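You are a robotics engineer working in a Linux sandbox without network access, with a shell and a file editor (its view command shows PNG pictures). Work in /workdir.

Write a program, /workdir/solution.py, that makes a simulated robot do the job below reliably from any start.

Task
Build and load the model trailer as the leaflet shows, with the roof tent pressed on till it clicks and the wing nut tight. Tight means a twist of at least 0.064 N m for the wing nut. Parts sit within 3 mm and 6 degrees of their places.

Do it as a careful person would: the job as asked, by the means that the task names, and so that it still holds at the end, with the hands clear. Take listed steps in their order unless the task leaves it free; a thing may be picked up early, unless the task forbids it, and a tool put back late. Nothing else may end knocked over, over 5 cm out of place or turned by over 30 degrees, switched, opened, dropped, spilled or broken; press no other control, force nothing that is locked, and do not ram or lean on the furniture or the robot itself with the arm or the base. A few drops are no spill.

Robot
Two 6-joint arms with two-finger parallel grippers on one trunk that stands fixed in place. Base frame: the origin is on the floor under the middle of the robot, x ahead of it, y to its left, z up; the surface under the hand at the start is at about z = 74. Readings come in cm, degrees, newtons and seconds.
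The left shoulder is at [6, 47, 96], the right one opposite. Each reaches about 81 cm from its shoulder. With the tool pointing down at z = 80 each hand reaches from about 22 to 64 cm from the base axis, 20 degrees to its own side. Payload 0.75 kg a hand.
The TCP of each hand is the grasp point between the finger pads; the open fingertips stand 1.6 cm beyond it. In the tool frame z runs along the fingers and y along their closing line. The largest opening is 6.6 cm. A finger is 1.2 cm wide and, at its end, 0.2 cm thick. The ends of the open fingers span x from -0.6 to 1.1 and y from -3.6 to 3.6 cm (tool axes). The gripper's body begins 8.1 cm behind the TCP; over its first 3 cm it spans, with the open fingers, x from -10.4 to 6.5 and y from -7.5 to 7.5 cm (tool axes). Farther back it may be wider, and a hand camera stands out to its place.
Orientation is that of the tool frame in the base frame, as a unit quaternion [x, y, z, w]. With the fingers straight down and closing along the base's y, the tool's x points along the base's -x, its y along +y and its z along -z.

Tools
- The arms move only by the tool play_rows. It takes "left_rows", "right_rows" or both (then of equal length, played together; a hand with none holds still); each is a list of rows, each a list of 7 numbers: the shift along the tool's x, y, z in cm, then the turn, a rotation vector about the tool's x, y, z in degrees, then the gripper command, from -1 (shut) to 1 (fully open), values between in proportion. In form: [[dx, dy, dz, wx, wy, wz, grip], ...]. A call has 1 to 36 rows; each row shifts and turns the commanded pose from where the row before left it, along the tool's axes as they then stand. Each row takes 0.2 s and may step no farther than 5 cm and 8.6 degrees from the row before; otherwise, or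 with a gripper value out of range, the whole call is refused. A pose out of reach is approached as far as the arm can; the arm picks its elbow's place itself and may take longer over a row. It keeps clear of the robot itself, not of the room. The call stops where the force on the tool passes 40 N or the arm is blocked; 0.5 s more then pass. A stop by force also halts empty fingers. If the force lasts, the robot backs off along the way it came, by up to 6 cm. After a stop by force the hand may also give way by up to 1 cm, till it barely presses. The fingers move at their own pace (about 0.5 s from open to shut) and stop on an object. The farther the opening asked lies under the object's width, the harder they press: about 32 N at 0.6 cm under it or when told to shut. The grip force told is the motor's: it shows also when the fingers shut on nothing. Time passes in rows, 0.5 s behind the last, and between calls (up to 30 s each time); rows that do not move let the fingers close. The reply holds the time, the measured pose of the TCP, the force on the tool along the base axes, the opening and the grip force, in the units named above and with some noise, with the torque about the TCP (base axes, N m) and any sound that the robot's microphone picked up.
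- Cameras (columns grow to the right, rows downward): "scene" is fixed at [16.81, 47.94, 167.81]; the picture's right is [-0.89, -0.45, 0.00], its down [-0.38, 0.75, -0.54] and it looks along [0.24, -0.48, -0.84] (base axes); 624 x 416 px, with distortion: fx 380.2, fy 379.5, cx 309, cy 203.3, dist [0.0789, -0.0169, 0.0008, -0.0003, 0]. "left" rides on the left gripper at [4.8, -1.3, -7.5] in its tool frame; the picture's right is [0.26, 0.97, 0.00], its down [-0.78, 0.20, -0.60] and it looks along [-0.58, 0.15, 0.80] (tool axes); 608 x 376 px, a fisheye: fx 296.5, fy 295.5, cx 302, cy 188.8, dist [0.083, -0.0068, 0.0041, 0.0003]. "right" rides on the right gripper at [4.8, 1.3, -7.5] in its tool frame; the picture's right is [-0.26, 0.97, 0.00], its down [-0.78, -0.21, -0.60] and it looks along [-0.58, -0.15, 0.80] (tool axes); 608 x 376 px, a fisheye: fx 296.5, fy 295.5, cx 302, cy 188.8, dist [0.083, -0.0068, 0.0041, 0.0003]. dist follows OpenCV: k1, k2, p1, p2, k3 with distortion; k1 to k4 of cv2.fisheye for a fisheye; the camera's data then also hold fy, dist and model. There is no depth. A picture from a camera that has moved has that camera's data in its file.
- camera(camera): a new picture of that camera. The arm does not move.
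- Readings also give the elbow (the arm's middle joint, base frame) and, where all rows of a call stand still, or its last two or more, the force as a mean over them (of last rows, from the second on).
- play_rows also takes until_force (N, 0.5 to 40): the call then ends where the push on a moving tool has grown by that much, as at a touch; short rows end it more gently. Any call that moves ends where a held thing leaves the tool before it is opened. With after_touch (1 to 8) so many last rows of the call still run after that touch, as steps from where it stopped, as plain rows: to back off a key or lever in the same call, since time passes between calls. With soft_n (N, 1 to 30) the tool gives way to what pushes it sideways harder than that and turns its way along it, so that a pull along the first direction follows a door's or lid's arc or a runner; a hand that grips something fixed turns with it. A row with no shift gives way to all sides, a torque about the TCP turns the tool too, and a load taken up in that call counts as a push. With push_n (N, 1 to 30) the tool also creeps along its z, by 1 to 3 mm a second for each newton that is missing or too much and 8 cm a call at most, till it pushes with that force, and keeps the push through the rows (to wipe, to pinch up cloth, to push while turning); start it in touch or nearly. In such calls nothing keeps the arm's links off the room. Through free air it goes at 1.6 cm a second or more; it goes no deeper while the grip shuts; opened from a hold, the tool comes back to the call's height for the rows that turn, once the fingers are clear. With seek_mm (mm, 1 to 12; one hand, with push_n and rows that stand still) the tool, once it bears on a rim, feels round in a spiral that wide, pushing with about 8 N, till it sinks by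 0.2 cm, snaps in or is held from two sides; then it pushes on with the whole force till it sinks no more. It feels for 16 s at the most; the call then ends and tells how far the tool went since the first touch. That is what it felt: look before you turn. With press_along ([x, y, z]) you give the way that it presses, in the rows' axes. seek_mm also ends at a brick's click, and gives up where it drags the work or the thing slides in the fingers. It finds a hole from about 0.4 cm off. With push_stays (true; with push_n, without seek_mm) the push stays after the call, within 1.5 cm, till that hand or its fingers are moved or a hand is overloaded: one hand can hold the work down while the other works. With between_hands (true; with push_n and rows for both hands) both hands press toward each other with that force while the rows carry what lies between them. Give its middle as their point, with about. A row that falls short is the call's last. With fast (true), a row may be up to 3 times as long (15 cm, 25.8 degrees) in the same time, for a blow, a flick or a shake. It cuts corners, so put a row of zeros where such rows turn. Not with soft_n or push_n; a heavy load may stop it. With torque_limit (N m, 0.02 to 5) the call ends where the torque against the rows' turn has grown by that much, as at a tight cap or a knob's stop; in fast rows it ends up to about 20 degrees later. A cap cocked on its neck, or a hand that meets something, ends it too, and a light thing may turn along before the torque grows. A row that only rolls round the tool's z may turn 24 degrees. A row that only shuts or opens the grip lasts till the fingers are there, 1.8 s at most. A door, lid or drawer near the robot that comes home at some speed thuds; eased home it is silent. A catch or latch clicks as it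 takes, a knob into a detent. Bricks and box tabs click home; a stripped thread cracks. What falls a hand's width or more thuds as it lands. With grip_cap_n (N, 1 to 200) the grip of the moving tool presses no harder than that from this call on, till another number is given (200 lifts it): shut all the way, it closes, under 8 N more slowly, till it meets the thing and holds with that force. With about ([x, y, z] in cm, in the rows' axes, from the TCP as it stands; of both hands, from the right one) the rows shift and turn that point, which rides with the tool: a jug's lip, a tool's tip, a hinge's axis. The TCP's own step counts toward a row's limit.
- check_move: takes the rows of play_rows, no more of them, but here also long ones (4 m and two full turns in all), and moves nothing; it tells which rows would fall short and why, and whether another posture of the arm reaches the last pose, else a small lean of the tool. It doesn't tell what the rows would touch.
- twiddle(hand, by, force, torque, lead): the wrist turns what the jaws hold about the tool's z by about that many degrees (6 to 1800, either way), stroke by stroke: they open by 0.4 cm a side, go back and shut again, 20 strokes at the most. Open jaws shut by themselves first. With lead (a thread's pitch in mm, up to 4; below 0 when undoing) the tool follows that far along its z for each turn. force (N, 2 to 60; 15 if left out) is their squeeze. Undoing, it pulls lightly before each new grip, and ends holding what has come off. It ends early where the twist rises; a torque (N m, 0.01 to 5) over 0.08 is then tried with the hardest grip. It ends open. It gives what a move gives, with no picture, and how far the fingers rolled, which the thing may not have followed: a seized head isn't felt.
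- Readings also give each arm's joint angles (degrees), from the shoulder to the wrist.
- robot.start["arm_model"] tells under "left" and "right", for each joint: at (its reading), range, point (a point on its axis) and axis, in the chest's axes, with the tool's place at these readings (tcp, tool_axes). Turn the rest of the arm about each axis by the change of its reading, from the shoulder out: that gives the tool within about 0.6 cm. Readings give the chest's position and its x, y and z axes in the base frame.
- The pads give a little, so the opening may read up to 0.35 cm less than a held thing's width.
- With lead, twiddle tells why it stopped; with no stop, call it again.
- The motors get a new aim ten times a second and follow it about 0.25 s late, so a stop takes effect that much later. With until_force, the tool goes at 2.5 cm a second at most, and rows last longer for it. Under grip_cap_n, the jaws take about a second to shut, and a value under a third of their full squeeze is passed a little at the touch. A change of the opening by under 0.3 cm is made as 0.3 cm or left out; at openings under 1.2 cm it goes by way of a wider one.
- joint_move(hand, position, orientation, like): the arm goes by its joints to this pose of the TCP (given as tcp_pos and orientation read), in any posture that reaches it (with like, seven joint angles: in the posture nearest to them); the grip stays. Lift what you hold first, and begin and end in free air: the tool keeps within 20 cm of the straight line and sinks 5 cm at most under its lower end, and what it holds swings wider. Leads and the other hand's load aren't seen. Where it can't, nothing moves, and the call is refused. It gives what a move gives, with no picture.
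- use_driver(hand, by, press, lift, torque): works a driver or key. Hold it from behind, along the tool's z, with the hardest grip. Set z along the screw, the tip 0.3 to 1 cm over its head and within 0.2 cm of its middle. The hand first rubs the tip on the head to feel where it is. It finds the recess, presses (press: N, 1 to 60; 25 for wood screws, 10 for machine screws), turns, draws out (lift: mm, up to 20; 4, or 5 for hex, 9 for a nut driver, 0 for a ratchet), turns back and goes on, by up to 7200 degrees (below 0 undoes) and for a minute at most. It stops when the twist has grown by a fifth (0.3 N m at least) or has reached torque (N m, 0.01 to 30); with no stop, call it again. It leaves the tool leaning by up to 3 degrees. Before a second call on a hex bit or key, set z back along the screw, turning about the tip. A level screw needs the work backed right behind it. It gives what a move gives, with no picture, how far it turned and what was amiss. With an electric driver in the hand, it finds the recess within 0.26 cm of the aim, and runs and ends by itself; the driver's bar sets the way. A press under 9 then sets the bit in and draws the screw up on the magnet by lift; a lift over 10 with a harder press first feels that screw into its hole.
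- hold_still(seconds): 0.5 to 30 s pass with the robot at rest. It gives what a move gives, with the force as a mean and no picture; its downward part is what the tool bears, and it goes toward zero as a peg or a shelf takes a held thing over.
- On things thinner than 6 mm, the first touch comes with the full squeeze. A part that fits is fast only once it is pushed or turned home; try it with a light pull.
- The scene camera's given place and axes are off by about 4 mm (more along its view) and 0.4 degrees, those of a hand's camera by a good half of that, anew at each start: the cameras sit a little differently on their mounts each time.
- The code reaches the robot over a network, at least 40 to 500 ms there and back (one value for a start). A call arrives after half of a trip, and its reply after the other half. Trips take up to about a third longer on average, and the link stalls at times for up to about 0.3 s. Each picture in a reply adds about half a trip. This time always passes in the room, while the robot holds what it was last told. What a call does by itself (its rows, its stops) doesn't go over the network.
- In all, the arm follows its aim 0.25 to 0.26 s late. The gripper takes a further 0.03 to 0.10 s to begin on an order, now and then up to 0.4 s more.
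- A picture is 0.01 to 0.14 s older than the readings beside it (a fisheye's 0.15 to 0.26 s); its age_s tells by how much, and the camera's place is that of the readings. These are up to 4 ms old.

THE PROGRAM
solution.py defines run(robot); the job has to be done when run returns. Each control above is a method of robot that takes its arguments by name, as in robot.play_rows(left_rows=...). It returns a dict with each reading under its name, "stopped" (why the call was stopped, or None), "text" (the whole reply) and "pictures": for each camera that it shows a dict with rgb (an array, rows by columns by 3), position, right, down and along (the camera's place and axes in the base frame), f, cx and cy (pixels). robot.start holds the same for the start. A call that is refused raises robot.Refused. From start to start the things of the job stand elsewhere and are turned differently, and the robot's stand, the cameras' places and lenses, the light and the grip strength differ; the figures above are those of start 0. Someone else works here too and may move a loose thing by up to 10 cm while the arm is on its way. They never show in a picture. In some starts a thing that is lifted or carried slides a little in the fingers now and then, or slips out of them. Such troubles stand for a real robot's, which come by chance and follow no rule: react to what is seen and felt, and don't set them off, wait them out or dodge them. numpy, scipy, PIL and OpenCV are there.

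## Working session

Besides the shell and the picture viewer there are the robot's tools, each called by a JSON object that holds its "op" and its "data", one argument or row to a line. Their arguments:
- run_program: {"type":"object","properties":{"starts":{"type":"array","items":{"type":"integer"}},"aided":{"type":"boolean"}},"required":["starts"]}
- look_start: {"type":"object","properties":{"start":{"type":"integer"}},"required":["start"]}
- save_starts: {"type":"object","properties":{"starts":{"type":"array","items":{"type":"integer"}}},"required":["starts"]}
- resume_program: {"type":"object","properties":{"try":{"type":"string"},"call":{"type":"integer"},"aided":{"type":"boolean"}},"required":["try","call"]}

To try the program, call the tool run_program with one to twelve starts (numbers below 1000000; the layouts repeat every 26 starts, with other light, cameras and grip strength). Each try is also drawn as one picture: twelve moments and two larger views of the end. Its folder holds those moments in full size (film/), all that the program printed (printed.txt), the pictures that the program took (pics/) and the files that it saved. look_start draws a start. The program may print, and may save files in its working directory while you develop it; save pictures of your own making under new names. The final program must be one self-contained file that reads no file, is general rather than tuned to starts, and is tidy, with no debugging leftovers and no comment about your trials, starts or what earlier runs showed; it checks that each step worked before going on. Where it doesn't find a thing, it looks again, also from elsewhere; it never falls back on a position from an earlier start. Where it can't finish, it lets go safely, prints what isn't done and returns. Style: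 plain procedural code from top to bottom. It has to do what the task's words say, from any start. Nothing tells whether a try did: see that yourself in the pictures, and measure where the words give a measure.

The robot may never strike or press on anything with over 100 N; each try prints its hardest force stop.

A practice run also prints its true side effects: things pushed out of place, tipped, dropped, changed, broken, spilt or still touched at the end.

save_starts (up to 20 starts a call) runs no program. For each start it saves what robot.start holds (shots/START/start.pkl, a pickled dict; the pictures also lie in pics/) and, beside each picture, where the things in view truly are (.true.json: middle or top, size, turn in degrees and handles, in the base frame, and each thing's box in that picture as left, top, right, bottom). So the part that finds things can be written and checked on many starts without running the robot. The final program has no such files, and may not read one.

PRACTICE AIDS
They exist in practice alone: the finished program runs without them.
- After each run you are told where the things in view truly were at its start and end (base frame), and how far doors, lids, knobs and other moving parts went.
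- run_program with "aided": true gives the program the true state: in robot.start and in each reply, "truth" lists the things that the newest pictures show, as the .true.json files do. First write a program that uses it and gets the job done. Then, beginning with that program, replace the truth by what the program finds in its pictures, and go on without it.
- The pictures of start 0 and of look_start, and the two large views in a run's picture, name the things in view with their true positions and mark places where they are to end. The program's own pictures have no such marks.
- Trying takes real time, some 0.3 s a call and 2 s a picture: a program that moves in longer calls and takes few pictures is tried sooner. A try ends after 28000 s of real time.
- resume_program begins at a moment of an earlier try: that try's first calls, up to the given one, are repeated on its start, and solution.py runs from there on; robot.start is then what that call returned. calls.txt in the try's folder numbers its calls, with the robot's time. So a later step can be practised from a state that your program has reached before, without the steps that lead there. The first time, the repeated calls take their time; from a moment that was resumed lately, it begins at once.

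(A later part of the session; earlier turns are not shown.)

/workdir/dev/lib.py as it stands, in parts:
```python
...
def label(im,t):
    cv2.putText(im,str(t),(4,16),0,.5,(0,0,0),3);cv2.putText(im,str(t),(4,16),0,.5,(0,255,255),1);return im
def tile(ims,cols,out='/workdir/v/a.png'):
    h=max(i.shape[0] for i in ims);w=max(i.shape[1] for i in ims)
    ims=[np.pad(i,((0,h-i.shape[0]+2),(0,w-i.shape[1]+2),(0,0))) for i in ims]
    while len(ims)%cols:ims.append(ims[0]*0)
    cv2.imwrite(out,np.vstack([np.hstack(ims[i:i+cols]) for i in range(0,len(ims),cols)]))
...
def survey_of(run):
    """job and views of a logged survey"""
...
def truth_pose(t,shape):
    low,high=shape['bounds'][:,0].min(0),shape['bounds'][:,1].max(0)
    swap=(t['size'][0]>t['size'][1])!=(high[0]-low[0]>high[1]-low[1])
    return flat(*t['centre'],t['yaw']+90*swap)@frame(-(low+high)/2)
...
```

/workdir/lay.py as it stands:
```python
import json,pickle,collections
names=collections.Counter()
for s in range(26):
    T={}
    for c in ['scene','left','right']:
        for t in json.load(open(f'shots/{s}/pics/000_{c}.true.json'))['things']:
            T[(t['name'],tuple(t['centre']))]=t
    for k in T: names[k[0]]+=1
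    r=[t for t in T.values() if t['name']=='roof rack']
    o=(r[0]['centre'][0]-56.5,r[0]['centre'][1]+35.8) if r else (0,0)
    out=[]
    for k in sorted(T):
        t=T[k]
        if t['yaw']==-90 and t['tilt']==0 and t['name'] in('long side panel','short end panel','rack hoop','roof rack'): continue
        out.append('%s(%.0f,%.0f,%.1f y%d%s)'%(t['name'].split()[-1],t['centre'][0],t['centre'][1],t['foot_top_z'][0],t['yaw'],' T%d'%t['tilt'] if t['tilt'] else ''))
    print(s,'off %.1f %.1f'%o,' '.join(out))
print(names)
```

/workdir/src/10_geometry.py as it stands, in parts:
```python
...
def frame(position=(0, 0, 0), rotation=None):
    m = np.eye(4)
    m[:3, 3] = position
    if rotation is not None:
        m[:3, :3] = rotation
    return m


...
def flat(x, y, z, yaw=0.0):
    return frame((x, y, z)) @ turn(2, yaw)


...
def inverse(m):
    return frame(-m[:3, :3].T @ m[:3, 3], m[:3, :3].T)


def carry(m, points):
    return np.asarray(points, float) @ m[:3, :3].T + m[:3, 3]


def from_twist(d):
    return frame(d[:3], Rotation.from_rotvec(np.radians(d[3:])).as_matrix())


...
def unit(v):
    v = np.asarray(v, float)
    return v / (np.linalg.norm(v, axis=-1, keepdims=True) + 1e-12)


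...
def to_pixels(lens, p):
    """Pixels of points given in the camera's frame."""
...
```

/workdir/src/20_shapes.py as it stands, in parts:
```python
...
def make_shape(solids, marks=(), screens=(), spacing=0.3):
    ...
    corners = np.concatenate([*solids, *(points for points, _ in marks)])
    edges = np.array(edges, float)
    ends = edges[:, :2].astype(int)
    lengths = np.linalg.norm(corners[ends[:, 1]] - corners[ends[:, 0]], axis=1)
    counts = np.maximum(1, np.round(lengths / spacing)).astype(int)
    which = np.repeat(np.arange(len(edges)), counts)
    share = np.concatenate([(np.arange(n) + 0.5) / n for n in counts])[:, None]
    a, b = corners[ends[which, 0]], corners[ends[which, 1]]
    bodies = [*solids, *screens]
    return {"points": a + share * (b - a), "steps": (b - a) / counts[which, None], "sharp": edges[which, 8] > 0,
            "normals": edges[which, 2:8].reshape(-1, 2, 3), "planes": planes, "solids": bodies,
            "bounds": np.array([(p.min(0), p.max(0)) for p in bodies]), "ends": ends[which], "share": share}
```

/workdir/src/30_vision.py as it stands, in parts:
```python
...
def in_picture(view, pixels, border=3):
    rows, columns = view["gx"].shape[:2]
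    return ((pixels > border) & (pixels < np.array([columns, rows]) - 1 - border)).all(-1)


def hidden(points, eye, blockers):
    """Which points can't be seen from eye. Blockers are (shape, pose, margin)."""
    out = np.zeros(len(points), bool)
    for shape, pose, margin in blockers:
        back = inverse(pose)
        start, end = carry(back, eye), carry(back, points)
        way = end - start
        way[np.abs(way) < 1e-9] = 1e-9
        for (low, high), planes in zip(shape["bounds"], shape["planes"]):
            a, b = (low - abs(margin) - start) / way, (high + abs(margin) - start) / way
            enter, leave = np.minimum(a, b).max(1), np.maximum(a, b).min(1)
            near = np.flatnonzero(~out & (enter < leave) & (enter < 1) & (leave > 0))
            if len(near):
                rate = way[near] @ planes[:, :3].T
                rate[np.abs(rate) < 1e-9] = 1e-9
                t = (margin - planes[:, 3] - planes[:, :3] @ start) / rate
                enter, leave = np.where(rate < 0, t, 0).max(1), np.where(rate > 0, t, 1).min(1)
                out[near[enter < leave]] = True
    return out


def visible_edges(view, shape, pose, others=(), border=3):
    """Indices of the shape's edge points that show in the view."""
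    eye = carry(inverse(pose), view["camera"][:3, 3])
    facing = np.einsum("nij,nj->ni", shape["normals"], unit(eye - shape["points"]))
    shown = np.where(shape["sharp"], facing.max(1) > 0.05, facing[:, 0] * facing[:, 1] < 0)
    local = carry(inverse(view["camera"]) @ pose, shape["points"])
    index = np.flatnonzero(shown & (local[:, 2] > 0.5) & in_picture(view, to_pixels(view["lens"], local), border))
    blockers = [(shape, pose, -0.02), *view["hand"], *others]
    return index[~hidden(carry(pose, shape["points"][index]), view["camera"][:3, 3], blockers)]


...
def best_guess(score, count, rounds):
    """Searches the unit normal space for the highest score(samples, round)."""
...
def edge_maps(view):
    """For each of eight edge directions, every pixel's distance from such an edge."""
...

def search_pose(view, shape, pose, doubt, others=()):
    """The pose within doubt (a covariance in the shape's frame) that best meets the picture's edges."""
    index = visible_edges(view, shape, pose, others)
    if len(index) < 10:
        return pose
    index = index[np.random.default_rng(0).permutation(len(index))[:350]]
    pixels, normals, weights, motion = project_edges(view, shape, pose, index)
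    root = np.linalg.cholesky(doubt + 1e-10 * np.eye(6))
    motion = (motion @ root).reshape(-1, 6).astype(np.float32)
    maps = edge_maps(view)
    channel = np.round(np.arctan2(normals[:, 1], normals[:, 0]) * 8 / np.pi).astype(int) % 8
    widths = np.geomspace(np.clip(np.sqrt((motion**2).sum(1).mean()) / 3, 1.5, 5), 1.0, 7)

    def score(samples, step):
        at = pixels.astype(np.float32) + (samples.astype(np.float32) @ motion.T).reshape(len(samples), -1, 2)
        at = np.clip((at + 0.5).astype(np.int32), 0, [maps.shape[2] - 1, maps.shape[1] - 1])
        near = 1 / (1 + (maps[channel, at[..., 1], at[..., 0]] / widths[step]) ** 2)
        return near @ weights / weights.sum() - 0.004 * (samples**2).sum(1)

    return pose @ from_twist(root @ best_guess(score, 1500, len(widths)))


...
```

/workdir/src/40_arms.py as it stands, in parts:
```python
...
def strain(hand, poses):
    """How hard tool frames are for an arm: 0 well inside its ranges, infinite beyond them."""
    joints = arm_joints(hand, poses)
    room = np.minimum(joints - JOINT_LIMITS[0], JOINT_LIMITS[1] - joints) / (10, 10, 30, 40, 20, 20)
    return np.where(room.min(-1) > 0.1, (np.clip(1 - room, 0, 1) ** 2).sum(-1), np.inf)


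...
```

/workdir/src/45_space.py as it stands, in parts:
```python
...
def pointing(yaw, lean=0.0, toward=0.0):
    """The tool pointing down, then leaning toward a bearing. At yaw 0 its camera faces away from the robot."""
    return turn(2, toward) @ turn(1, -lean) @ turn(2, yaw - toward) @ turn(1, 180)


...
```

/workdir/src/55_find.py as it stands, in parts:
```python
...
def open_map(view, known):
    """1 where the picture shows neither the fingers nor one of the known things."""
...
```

View /workdir/start0/pics/000_scene.png

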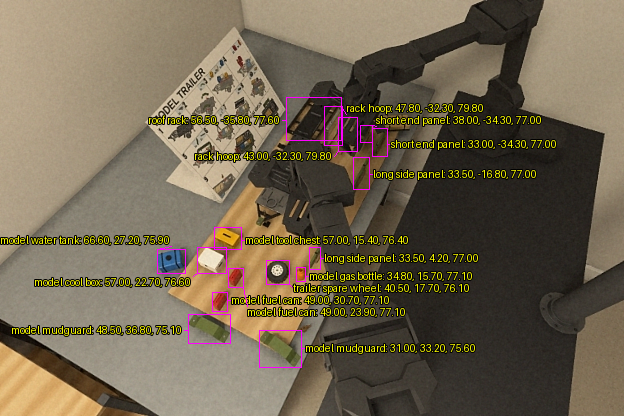

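```bash
cd /workdir; python3 lay.py; ls runs | tr '\n' ' '; nproc; free -g
```

```text
0 off 0.0 0.0 box(57,23,74.9 y-90) can(49,24,74.9 y-90) can(49,31,74.9 y-90) bottle(35,16,74.9 y-174) mudguard(31,33,74.0 y-7 T6) mudguard(48,37,74.0 y-179) chest(57,15,74.9 y-90) tank(67,27,74.0 y-46) wheel(40,18,74.9 y-90)
1 off 0.0 5.0 box(57,28,74.9 y-90) can(26,26,74.0 y-123 T90) can(44,42,74.0 y-22) bottle(49,23,74.9 y-90) mudguard(32,40,74.0 y-52 T6) mudguard(42,33,74.9 y-90) chest(57,20,74.9 y-90) tank(65,28,74.0 y38 T10) wheel(40,23,74.9 y-90)
2 off 0.0 5.0 box(57,28,74.9 y-90) can(32,42,74.0 y117) can(49,29,74.9 y-90) bottle(30,23,74.9 y99) mudguard(32,33,74.0 y-2 T6) mudguard(42,33,74.9 y-90) chest(57,20,74.9 y-90) tank(66,32,74.0 y-159) wheel(40,23,74.9 y-90)
3 off 0.0 0.0 box(57,23,74.9 y-90) can(38,37,74.0 y-167) can(47,31,74.9 y26) bottle(35,16,74.9 y175) mudguard(35,26,74.9 y-90) mudguard(42,28,74.9 y-90) chest(57,15,74.9 y-90) tank(66,23,74.0 y57 T8) wheel(40,18,74.9 y-90)
4 off 0.0 5.0 box(67,32,74.0 y1) can(42,36,74.9 y97) can(45,41,74.0 y-171) bottle(49,23,74.9 y-90) mudguard(32,42,74.0 y-1) mudguard(32,32,74.9 y93) chest(57,20,74.9 y-90) tank(57,35,74.9 y-90) wheel(40,23,74.9 y-90)
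5 off 10.0 5.0 box(67,28,74.9 y-90) can(40,34,74.9 y-157) can(58,39,74.9 y-54) bottle(59,23,74.9 y-90) mudguard(44,33,74.9 y-90) mudguard(52,33,74.9 y-90) chest(67,20,74.9 y-90) tank(74,34,74.0 y-88 T14) wheel(50,23,74.9 y-90)
6 off 10.0 5.0 box(67,28,74.9 y-90) can(36,38,74.0 y68 T90) can(60,37,74.9 y34) bottle(52,42,74.0 y73) mudguard(44,33,74.9 y-90) mudguard(52,33,74.9 y-90) chest(67,20,74.9 y-90) tank(74,35,74.0 y-104 T12) wheel(50,23,74.9 y-90)
7 off 0.0 -5.0 box(57,18,74.9 y-90) can(33,21,74.9 y114) can(49,31,74.0 y146) bottle(34,12,74.9 y-11) mudguard(32,32,74.0 y-7) mudguard(42,30,74.0 y81 T6) chest(57,10,74.9 y-90) tank(65,21,74.0 y52 T9) wheel(40,13,74.9 y-90)
8 off 0.0 5.0 box(65,25,74.0 y10 T16) can(47,41,74.0 y-77 T21) can(49,29,74.9 y-90) bottle(34,42,74.0 y90) mudguard(30,27,74.0 y-49 T6) mudguard(42,33,74.9 y-90) chest(57,20,74.9 y-90) tank(64,34,74.0 y-13 T15) wheel(40,23,74.9 y-90)
9 off 0.0 5.0 box(57,28,74.9 y-90) can(33,23,74.9 y-106) can(42,36,74.9 y-14) bottle(49,23,74.9 y-90) mudguard(34,33,74.9 y-90) mudguard(35,41,74.0 y5) chest(57,20,74.9 y-90) tank(65,34,74.0 y-74 T10) wheel(40,23,74.9 y-90)
10 off 0.0 5.0 box(67,26,74.0 y135) can(28,42,74.0 y41 T90) can(50,38,74.9 y-15) bottle(49,23,74.9 y-90) mudguard(31,30,74.0 y23 T6) mudguard(43,40,74.0 y60 T6) chest(57,20,74.9 y-90) tank(57,35,74.9 y-90) wheel(40,23,74.9 y-90)
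11 off 0.0 -5.0 box(65,17,74.0 y-135 T9) can(38,27,74.9 y78) can(49,19,74.9 y-90) bottle(27,24,73.7 y92 T90) mudguard(31,31,74.0 y120 T6) mudguard(42,23,74.9 y-90) chest(57,10,74.9 y-90) tank(66,26,74.0 y97) wheel(40,13,74.9 y-90)
12 off 0.0 5.0 box(67,30,74.0 y173) can(26,36,74.0 y125 T90) can(36,23,74.9 y95) bottle(49,23,74.9 y-90) mudguard(32,30,74.0 y179 T6) mudguard(35,41,74.0 y81 T6) chest(57,20,74.9 y-90) tank(57,35,74.9 y-90) wheel(40,23,74.9 y-90)
13 off 0.0 5.0 box(67,28,74.0 y-151) can(49,29,74.9 y-90) can(49,36,74.9 y-90) bottle(45,41,74.0 y-83) mudguard(29,36,74.0 y-79 T6) mudguard(40,42,74.0 y82 T6) chest(57,20,74.9 y-90) tank(57,35,74.9 y-90) wheel(40,23,74.9 y-90)
14 off 0.0 0.0 box(65,26,74.0 y123 T10) can(30,36,74.0 y89 T18) can(49,37,74.0 y178) bottle(49,18,74.9 y-90) mudguard(34,28,74.9 y-90) mudguard(42,28,74.9 y-90) chest(57,15,74.9 y-90) tank(57,30,74.9 y-90) wheel(40,18,74.9 y-90)
15 off 10.0 5.0 box(67,28,74.9 y-90) can(45,25,74.9 y80) can(59,42,74.0 y127) bottle(59,23,74.9 y-90) mudguard(44,34,74.9 y-81) mudguard(52,33,74.9 y-90) chest(67,20,74.9 y-90) tank(75,34,74.0 y-9 T15) wheel(50,23,74.9 y-90)
16 off 5.0 0.0 box(69,30,74.0 y-119 T13) can(54,24,74.9 y-90) can(54,31,74.9 y-90) bottle(54,18,74.9 y-90) mudguard(40,28,74.9 y-90) mudguard(48,36,74.0 y-51 T6) chest(62,15,74.9 y-90) tank(71,21,74.0 y-179) wheel(33,27,73.8 y21 T13)
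17 off 0.0 5.0 box(57,28,74.9 y-90) can(41,36,74.9 y-180) can(49,29,74.9 y-90) bottle(49,37,74.9 y173) mudguard(28,37,74.0 y-96 T21) mudguard(47,42,74.0 y-175) chest(57,20,74.9 y-90) tank(57,35,74.9 y-90) wheel(40,23,74.9 y-90)
18 off 5.0 -5.0 box(72,21,74.0 y151) can(52,29,74.9 y42) can(54,19,74.9 y-90) bottle(46,32,74.0 y-44) mudguard(37,22,74.0 y156 T6) mudguard(46,23,74.9 y-90) chest(62,10,74.9 y-90) tank(62,25,74.9 y-90) wheel(46,13,74.9 y-90)
19 off 0.0 -5.0 box(67,20,74.0 y134) can(40,31,74.0 y-174) can(42,26,74.9 y83) bottle(49,13,74.9 y-90) mudguard(34,28,74.0 y96 T6) mudguard(49,31,74.0 y71 T6) chest(57,10,74.9 y-90) tank(57,25,74.9 y-90) wheel(40,13,74.9 y-90)
20 off 5.0 5.0 box(69,22,74.0 y-173 T16) can(51,36,74.9 y118) can(54,29,74.9 y-90) bottle(54,23,74.9 y-90) mudguard(37,39,74.0 y-142 T6) mudguard(46,33,74.9 y-90) chest(62,20,74.9 y-90) tank(70,35,74.0 y-87 T11) wheel(46,23,74.9 y-90)
21 off 0.0 5.0 box(65,25,74.0 y86 T11) can(40,42,74.0 y-32) can(48,43,74.0 y-141 T90) bottle(35,28,74.9 y146) mudguard(32,39,74.0 y147 T6) mudguard(42,33,74.9 y-90) chest(64,16,74.0 y-6 T19) tank(57,35,74.9 y-90) wheel(40,23,74.9 y-90)
22 off 0.0 5.0 box(67,26,74.0 y-7) can(31,41,74.0 y67 T22) can(49,29,74.9 y-90) bottle(49,23,74.9 y-90) mudguard(28,27,74.0 y99 T6) mudguard(46,40,74.0 y-23 T6) chest(57,20,74.9 y-90) tank(57,35,74.9 y-90) wheel(40,23,74.9 y-90)
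23 off 5.0 -5.0 box(70,16,74.0 y72 T10) can(52,29,74.9 y-49) can(54,19,74.9 y-90) bottle(47,32,74.0 y84) mudguard(38,28,74.0 y-70 T6) mudguard(46,23,74.9 y-90) chest(62,10,74.9 y-90) tank(69,25,74.0 y138 T11) wheel(46,13,74.9 y-90)
24 off 0.0 5.0 box(57,28,74.9 y-90) can(49,29,74.9 y-90) can(49,36,74.9 y-90) bottle(49,23,74.9 y-90) mudguard(34,40,74.0 y20 T6) mudguard(46,42,74.0 y12) chest(57,20,74.9 y-90) tank(67,33,74.0 y123) wheel(31,25,74.9 y-175)
25 off 0.0 5.0 box(66,28,74.0 y-88) can(35,42,74.0 y-94) can(49,36,74.9 y172) bottle(26,30,73.6 y102 T90) mudguard(34,33,74.9 y-90) mudguard(42,33,74.9 y-90) chest(57,20,74.9 y-90) tank(57,35,74.9 y-90) wheel(40,23,74.9 y-90)
Counter({'model fuel can': 52, 'model mudguard': 52, 'long side panel': 52, 'short end panel': 52, 'rack hoop': 52, 'model water tank': 26, 'model cool box': 26, 'model tool chest': 26, 'model gas bottle': 26, 'roof rack': 26, 'trailer spare wheel': 26})
003_start1 004_start0 005_start0 006_start0 007_start0 008_start0 009_start0 009_start1 009_start2 009_start3 010_start0 010_start14 010_start26 010_start3 011_start1 011_start10 011_start11 011_start14 011_start15 011_start16 011_start17 011_start21 011_start23 011_start25 011_start6 011_start8 2
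               total        used        free      shared  buff/cache   available
Mem:               3           0           3           0           0           3
Swap:              0           0           0
```

```bash
cd /workdir/dev; cat > t9.py <<'E'
from lib import *
import sys
job,views=survey_of(sys.argv[1])
ims=[label(cv2.resize(np.ascontiguousarray(v['lens']['rgb'][:,:,::-1]),None,fx=.66,fy=.66,interpolation=cv2.INTER_AREA),i) for i,v in enumerate(views)]
sc=job['robot'].start['pictures']['scene']['rgb'][:,:,::-1]
ims.append(cv2.resize(np.ascontiguousarray(sc),(401,248)))
tile(ims,4)
E
cp ../v/a.png ../v/finder.png; python3 t9.py 011_start1
```

```text
(no output)
```

View /workdir/v/a.png

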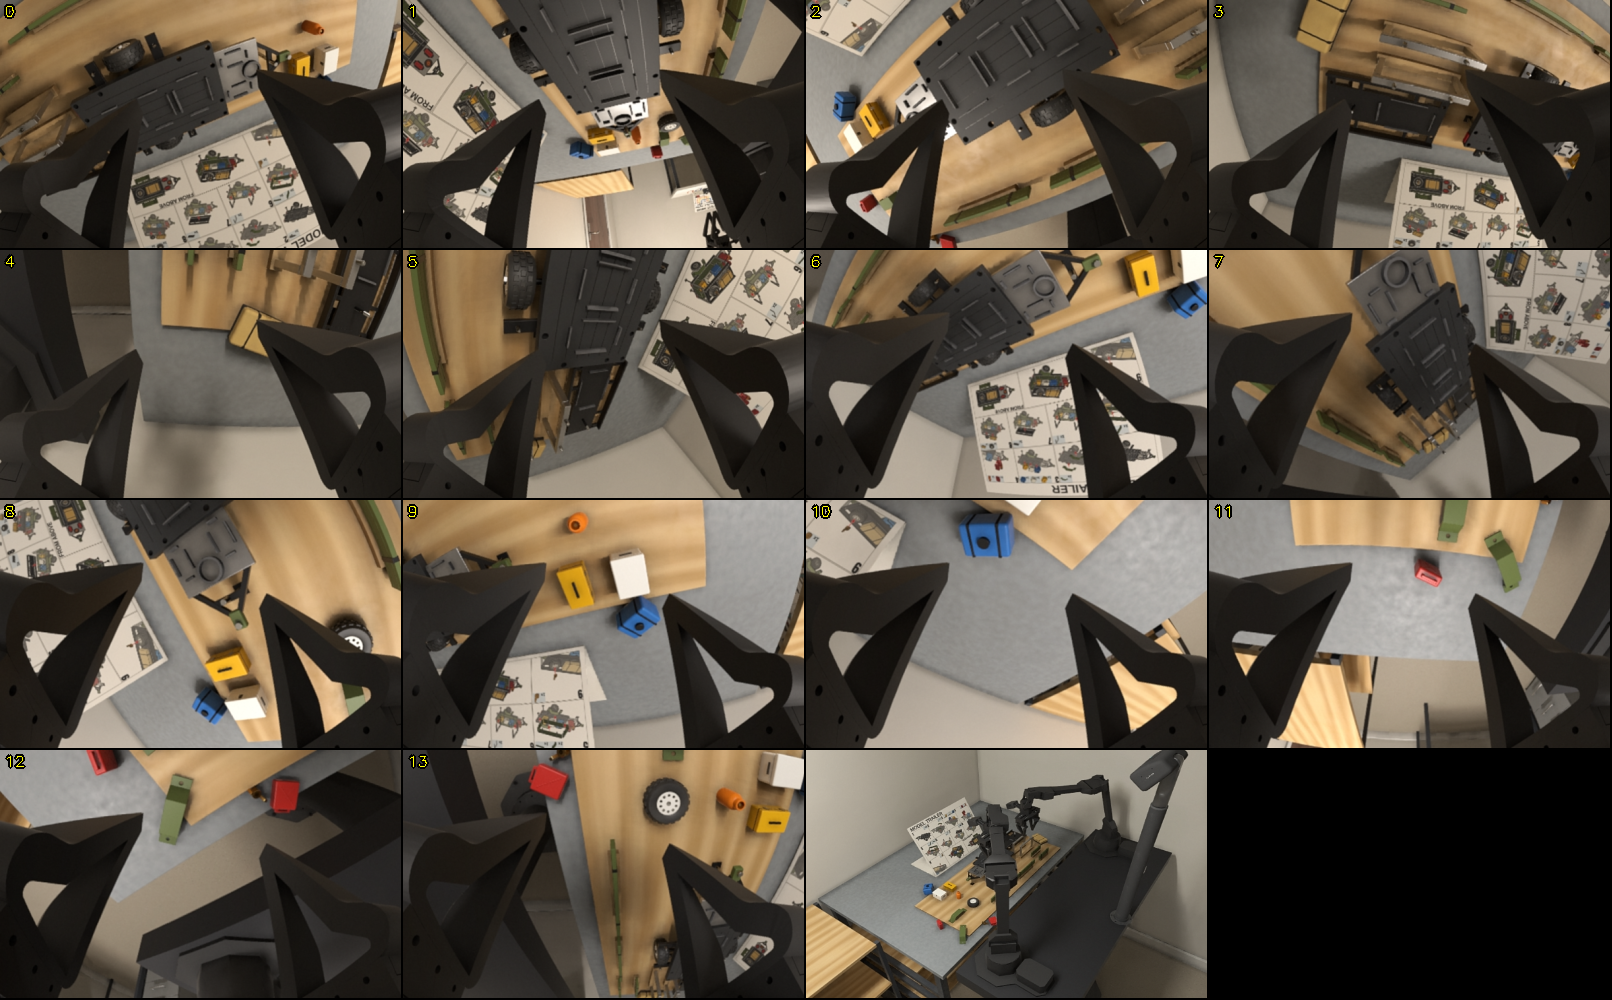

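View /workdir/v/finder.png

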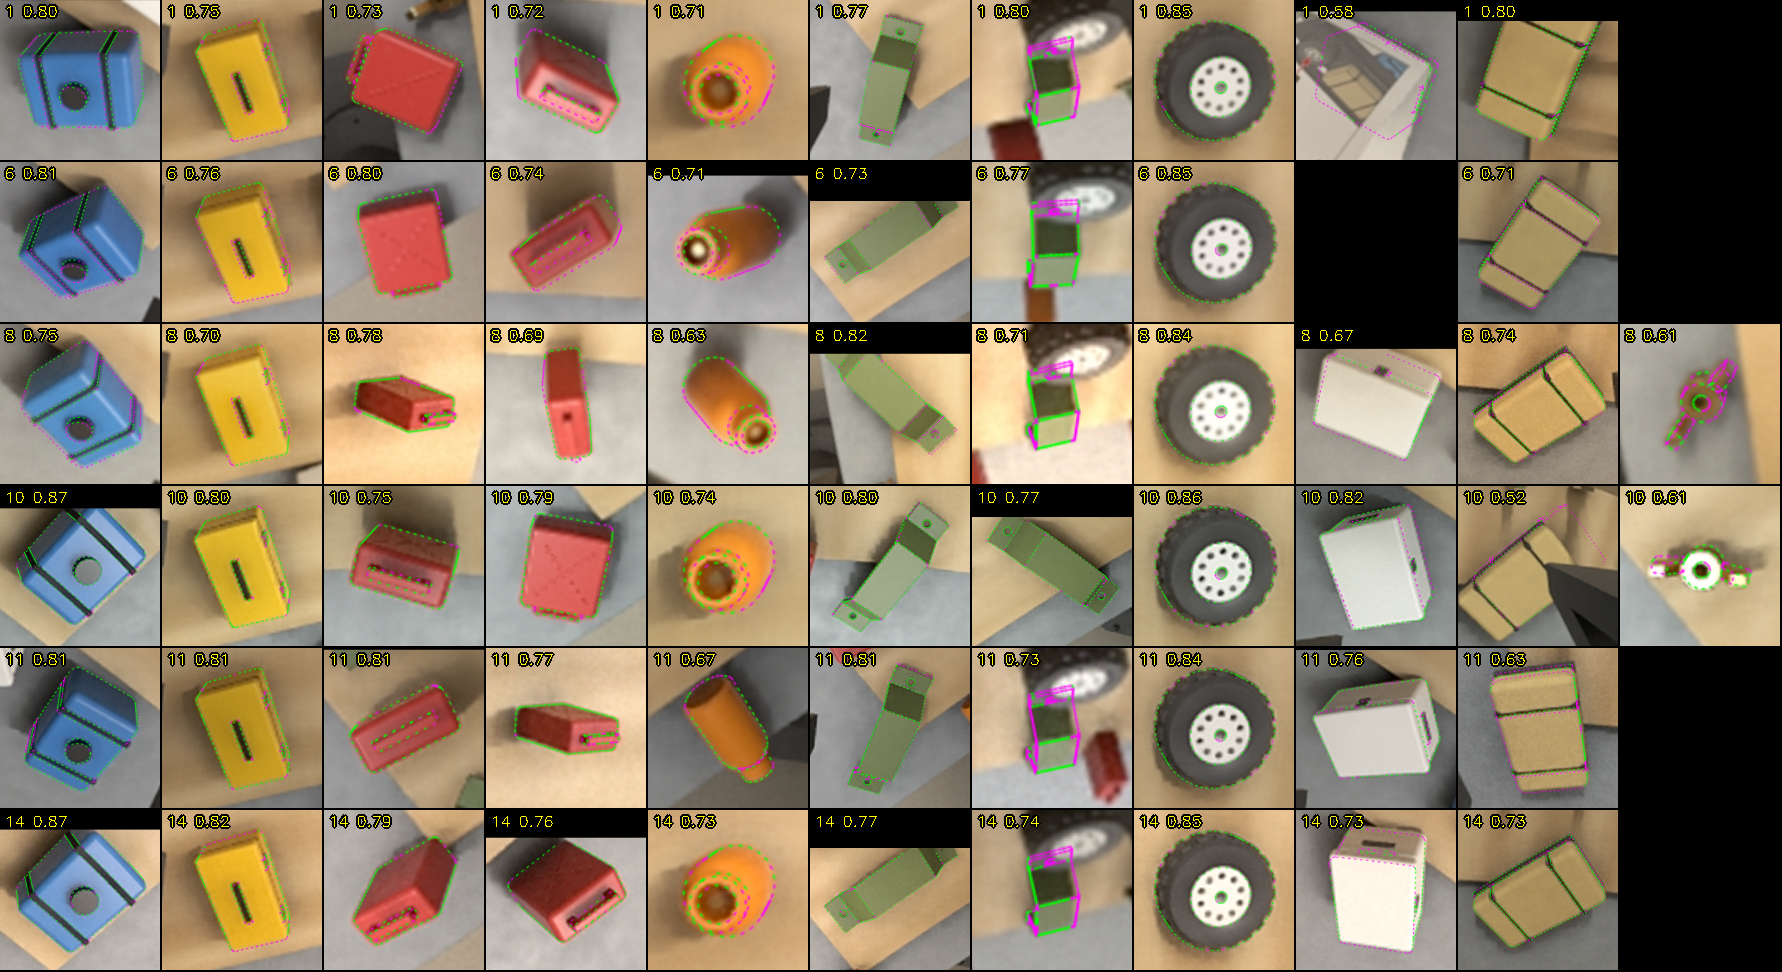

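```bash
cd /workdir/dev; cat > cover.py <<'E'
from lib import *
import sys,itertools
job,views=survey_of('011_start14')
for a in job['arms'].values(): a['offsets']*=0
LAY=[(0,5),(10,5),(0,-5),(5,-5)]
def run_for(hand,cells,pts,n,fixed=()):
    v0=[v for v in views if v['by']==hand][0];mount=job['arms'][hand]['mount']
    mask=open_map(v0,[]);mask[:6]=0;mask[-6:]=0;mask[:,:6]=0;mask[:,-6:]=0
    def quality(pose,board):
        cam=pose@mount;g=carry(board,cells);loc=carry(inverse(cam),g);px=to_pixels(v0['lens'],loc).astype(int)
        ok=in_picture(v0,px,1)&(loc[:,2]>1);px=np.clip(px,0,[607,375]);d=np.linalg.norm(loc,axis=1)
        return ok*mask[px[:,1],px[:,0]]*((cam[2,3]-g[:,2])/d)**1.5*np.minimum(1,27/d)**1.5
    C=[];Q=[]
    ahead=unit((-0.4,-0.08*mount[1,3],1))
    for p in pts:
      for dist in (27,32):
        for yaw in range(-150,181,30):
          for lean,tw in [(0,0),(15,180),(30,180),(20,90),(20,-90),(20,0)]:
            q=[];st=[]
            for o in LAY:
                board=flat(46+o[0],-6.8+o[1],74.85)
                pose=frame(carry(board,(*p,0)))@pointing(yaw,lean,yaw+tw)@frame(-(mount[:3,3]+ahead*dist))
                st.append(strain(hand,pose))
                if st[-1]>1.0 or pose[2,3]<89: break
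                q.append(quality(pose,board))
            else: C.append((p,dist,yaw,lean,(yaw+tw+180)%360-180,max(st)));Q.append(np.mean(q,0))
    Q=np.array(Q,np.float32);print(len(C))
    def val(t): return (1-np.exp(-1.6*t)).mean(-1)
    pen=np.array([0.003*c[-1] for c in C]);ch=[]
    for k in range(n): ch.append(int(np.argmax(val(Q[ch].sum(0)+Q)-pen)))
    for it in range(5):
        for k in range(n): rest=ch[:k]+ch[k+1:];ch[k]=int(np.argmax(val(Q[rest].sum(0)+Q)-pen))
    t=Q[ch].sum(0);print(val(t),np.percentile(t,[0,2,10,50]),np.percentile(Q[ch].max(0),[0,2,10,50]))
    for k in ch: print(C[k])
cells=np.array([(x,y,1) for x in np.arange(-22,28,2.) for y in np.arange(14,52,2.) if not(x>22 and y<18)])
run_for('left',cells,list(itertools.product(range(-18,24,6),range(16,50,6))),7)
cells=np.array([(x,y,1) for x in np.arange(-22,18,2.) for y in np.arange(-52,-18,2.)])
run_for('right',cells,list(itertools.product(range(-18,18,6),range(-48,-18,6))),4)
E
time python3 cover.py; python3 -m cProfile -s cumtime t8.py 011 "[8]" | head -40
```

```text
2772
0.9749177 [0.76 1.37 1.78 2.56] [0.43 0.6  0.71 0.87]
((-12, 40), 32, -90, 30, 90, array(0.))
((18, 28), 27, 180, 30, 0, array(0.48))
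((-12, 40), 27, -120, 30, 60, array(0.))
((6, 46), 27, -90, 15, 90, array(0.06))
((-12, 22), 32, 0, 15, -180, array(0.13))
((18, 40), 27, 150, 30, -30, array(0.16))
((0, 22), 32, 90, 30, -90, array(0.))
2540
0.9315982 [0.38 0.92 1.15 1.95] [0.38 0.53 0.63 0.86]
((-6, -42), 27, 120, 30, -60, array(0.))
((6, -42), 27, 90, 30, -90, array(0.48))
((-12, -30), 27, -90, 30, 90, array(0.))
((12, -42), 32, 120, 30, -60, array(0.22))
8 136s 0.83 | 0.83 | 0.52 | 0.45 | 0.72 | 0.78 | 0.63 | tank 0.75 | ches 0.70 | can  0.78 | can  0.69 ERR 0.2 80 | bott 0.63 | mudg 0.82 | mudg 0.71 | whee 0.84 | cool 0.67 ERR 0.4 9 | tent 0.74 [ -8.99 -41.85   1.07] T10 | nut  0.61 [-17.85  21.16  -0.06] T1
         26252147 function calls (26201208 primitive calls) in 139.399 seconds

   Ordered by: cumulative time

   ncalls  tottime  percall  cumtime  percall filename:lineno(function)
    519/1    0.013    0.000  139.410  139.410 {built-in method builtins.exec}
        1    0.003    0.003  139.410  139.410 t8.py:1(<module>)
       11    0.013    0.001  131.383   11.944 55_find.py:166(locate)
      793    0.064    0.000   87.964    0.111 30_vision.py:164(fit_pose)
      265    0.042    0.000   87.795    0.331 55_find.py:133(agree)
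     7377   26.629    0.004   58.658    0.008 30_vision.py:20(hidden)
     5949    0.625    0.000   54.563    0.009 30_vision.py:41(visible_edges)
      793    0.190    0.000   48.376    0.061 30_vision.py:118(search_pose)
      785    2.662    0.003   39.705    0.051 30_vision.py:91(best_guess)
     1586    0.721    0.000   39.022    0.025 30_vision.py:140(refine_pose)
     5495   20.634    0.004   33.276    0.006 30_vision.py:131(score)
       89    6.582    0.074   31.882    0.358 55_find.py:19(rough_poses)
  2017869   24.870    0.000   24.870    0.000 {method 'reduce' of 'numpy.ufunc' objects}
   927465    0.838    0.000   14.164    0.000 fromnumeric.py:51(_wrapfunc)
    14907    0.138    0.000   12.103    0.001 fromnumeric.py:2241(clip)
    13991    0.062    0.000   11.873    0.001 {method 'clip' of 'numpy.ndarray' objects}
    14907   11.711    0.001   11.821    0.001 _methods.py:98(_clip)
   932108    0.713    0.000   11.095    0.000 {method 'max' of 'numpy.ndarray' objects}
   916468    0.617    0.000   10.447    0.000 {method 'min' of 'numpy.ndarray' objects}
   932290    0.387    0.000   10.383    0.000 _methods.py:41(_amax)
   916650    0.337    0.000    9.832    0.000 _methods.py:45(_amin)
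      102    0.066    0.001    7.504    0.074 55_find.py:149(best_views)
       11    0.623    0.057    7.269    0.661 55_find.py:105(likely_spots)
   895751    1.801    0.000    6.153    0.000 numeric.py:680(flatnonzero)
     3145    1.858    0.001    4.784    0.002 30_vision.py:65(edge_peaks)
      217    2.676    0.012    3.832    0.018 55_find.py:83(tint_map)
     5919    0.732    0.000    3.586    0.001 30_vision.py:52(project_edges)
   174870    1.689    0.000    3.282    0.000 10_geometry.py:37(inverse)
       71    0.009    0.000    3.140    0.044 __init__.py:1(<module>)
    14022    0.060    0.000    3.091    0.000 {method 'mean' of 'numpy.ndarray' objects}
    14022    0.335    0.000    3.031    0.000 _methods.py:117(_mean)
    46173    2.163    0.000    2.916    0.000 10_geometry.py:90(to_pixels)
   305029    2.448    0.000    2.557    0.000 10_geometry.py:41(carry)
   115449    2.515    0.000    2.515    0.000 {method 'astype' of 'numpy.ndarray' objects}
real	0m14.470s
user	0m14.440s
sys	0m0.576s
```

```bash
cd /workdir; python3 - <<'E'
import re
p='src/30_vision.py';s=open(p).read()
a=s.index('def hidden(');b=s.index('def visible_edges(')
s=s[:a]+'''def hidden(points, eye, blockers):
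    """Which points can't be seen from eye. Blockers are (shape, pose, margin)."""
    out, ranges = np.zeros(len(points), bool), np.linalg.norm(points - eye, axis=1)[:, None]
    rays = (points - eye) / ranges
    for shape, pose, margin in blockers:
        middles = carry(pose, shape["middles"]) - eye
        along, radii = rays @ middles.T, shape["radii"] + abs(margin)
        grazed = ((middles**2).sum(1) - along**2 < radii**2) & (along < ranges + radii) & (along > -radii)
        start = (eye - pose[:3, 3]) @ pose[:3, :3]
        for k in np.flatnonzero(grazed.any(0)):
            near, planes = np.flatnonzero(grazed[:, k] & ~out), shape["planes"][k]
            rate = planes[:, :3] @ ((points[near] - eye) @ pose[:3, :3]).T
            rate[np.abs(rate) < 1e-9] = 1e-9
            t = (margin - planes[:, 3] - planes[:, :3] @ start)[:, None] / rate
            out[near] = np.where(rate < 0, t, 0).max(0, initial=0) < np.where(rate > 0, t, 1).min(0, initial=1)
    return out


'''+s[b:]
s=s.replace('''    index = index[np.random.default_rng(0).permutation(len(index))[:350]]''','''    index = index[np.random.default_rng(0).permutation(len(index))[:260]]''')
a=s.index('    motion = (motion @ root).reshape(-1, 6)');b=s.index('    return pose @ from_twist(root @ best_guess')
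s=s[:a]+'''    motion = motion @ root
    widths = np.geomspace(np.clip(np.sqrt((motion**2).sum(2).mean()) / 3, 1.5, 5), 1.0, 7)

    def score(samples, step):
        near = nearness(view, pixels, normals, motion, samples, widths[step])
        return near @ weights / weights.sum() - 0.004 * (samples**2).sum(1)

'''+s[b:]
s=s.replace('best_guess(score, 1500, len(widths))','best_guess(score, 1250, len(widths))')
s=s.replace('''def search_pose(''','''def nearness(view, pixels, normals, motion, moves, width):
    """For each move of a shape, how near each of its edge points then comes to a like-running edge."""
    maps, moves, motion = edge_maps(view), moves.astype(np.float32), motion.astype(np.float32)
    x, y = ((moves @ motion[:, k].T + (pixels[:, k] + 0.5).astype(np.float32)).astype(np.int32) for k in (0, 1))
    channel = np.round(np.arctan2(normals[:, 1], normals[:, 0]) * 8 / np.pi).astype(np.int32) % 8
    distance = maps.take((y + channel * maps.shape[1]) * maps.shape[2] + x, mode="clip") / np.float32(width)
    return 1 / (1 + distance * distance)


def search_pose(''')
open(p,'w').write(s)
p='src/20_shapes.py';s=open(p).read()
s=s.replace('''    bodies = [*solids, *screens]
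''','''    bodies = [*solids, *screens]
    middles = np.array([(points.min(0) + points.max(0)) / 2 for points in bodies])
    radii = np.array([np.linalg.norm(points - middle, axis=1).max() for points, middle in zip(bodies, middles)])
''')
s=s.replace('''            "bounds": np.array([(p.min(0), p.max(0)) for p in bodies]), "ends": ends[which], "share": share}''','''            "middles": middles, "radii": radii}''')
open(p,'w').write(s)
p='dev/lib.py';s=open(p).read()
s=s.replace("low,high=shape['bounds'][:,0].min(0),shape['bounds'][:,1].max(0)","low,high=np.vstack(shape['solids']).min(0),np.vstack(shape['solids']).max(0)")
open(p,'w').write(s)
E
grep -n "bounds\|\"ends\"\|\"share\"" src/*; python3 - <<'E'
import cv2
im=cv2.imread('/workdir/runs/011_start1/pics/'+sorted(__import__('os').listdir('/workdir/runs/011_start1/pics'))[-1]) 
print(sorted(__import__('os').listdir('/workdir/runs/011_start1/pics'))[:6])
E
```

```text
['000_left.json', '000_left.png', '000_right.json', '000_right.png', '000_scene.json', '000_scene.png']
```

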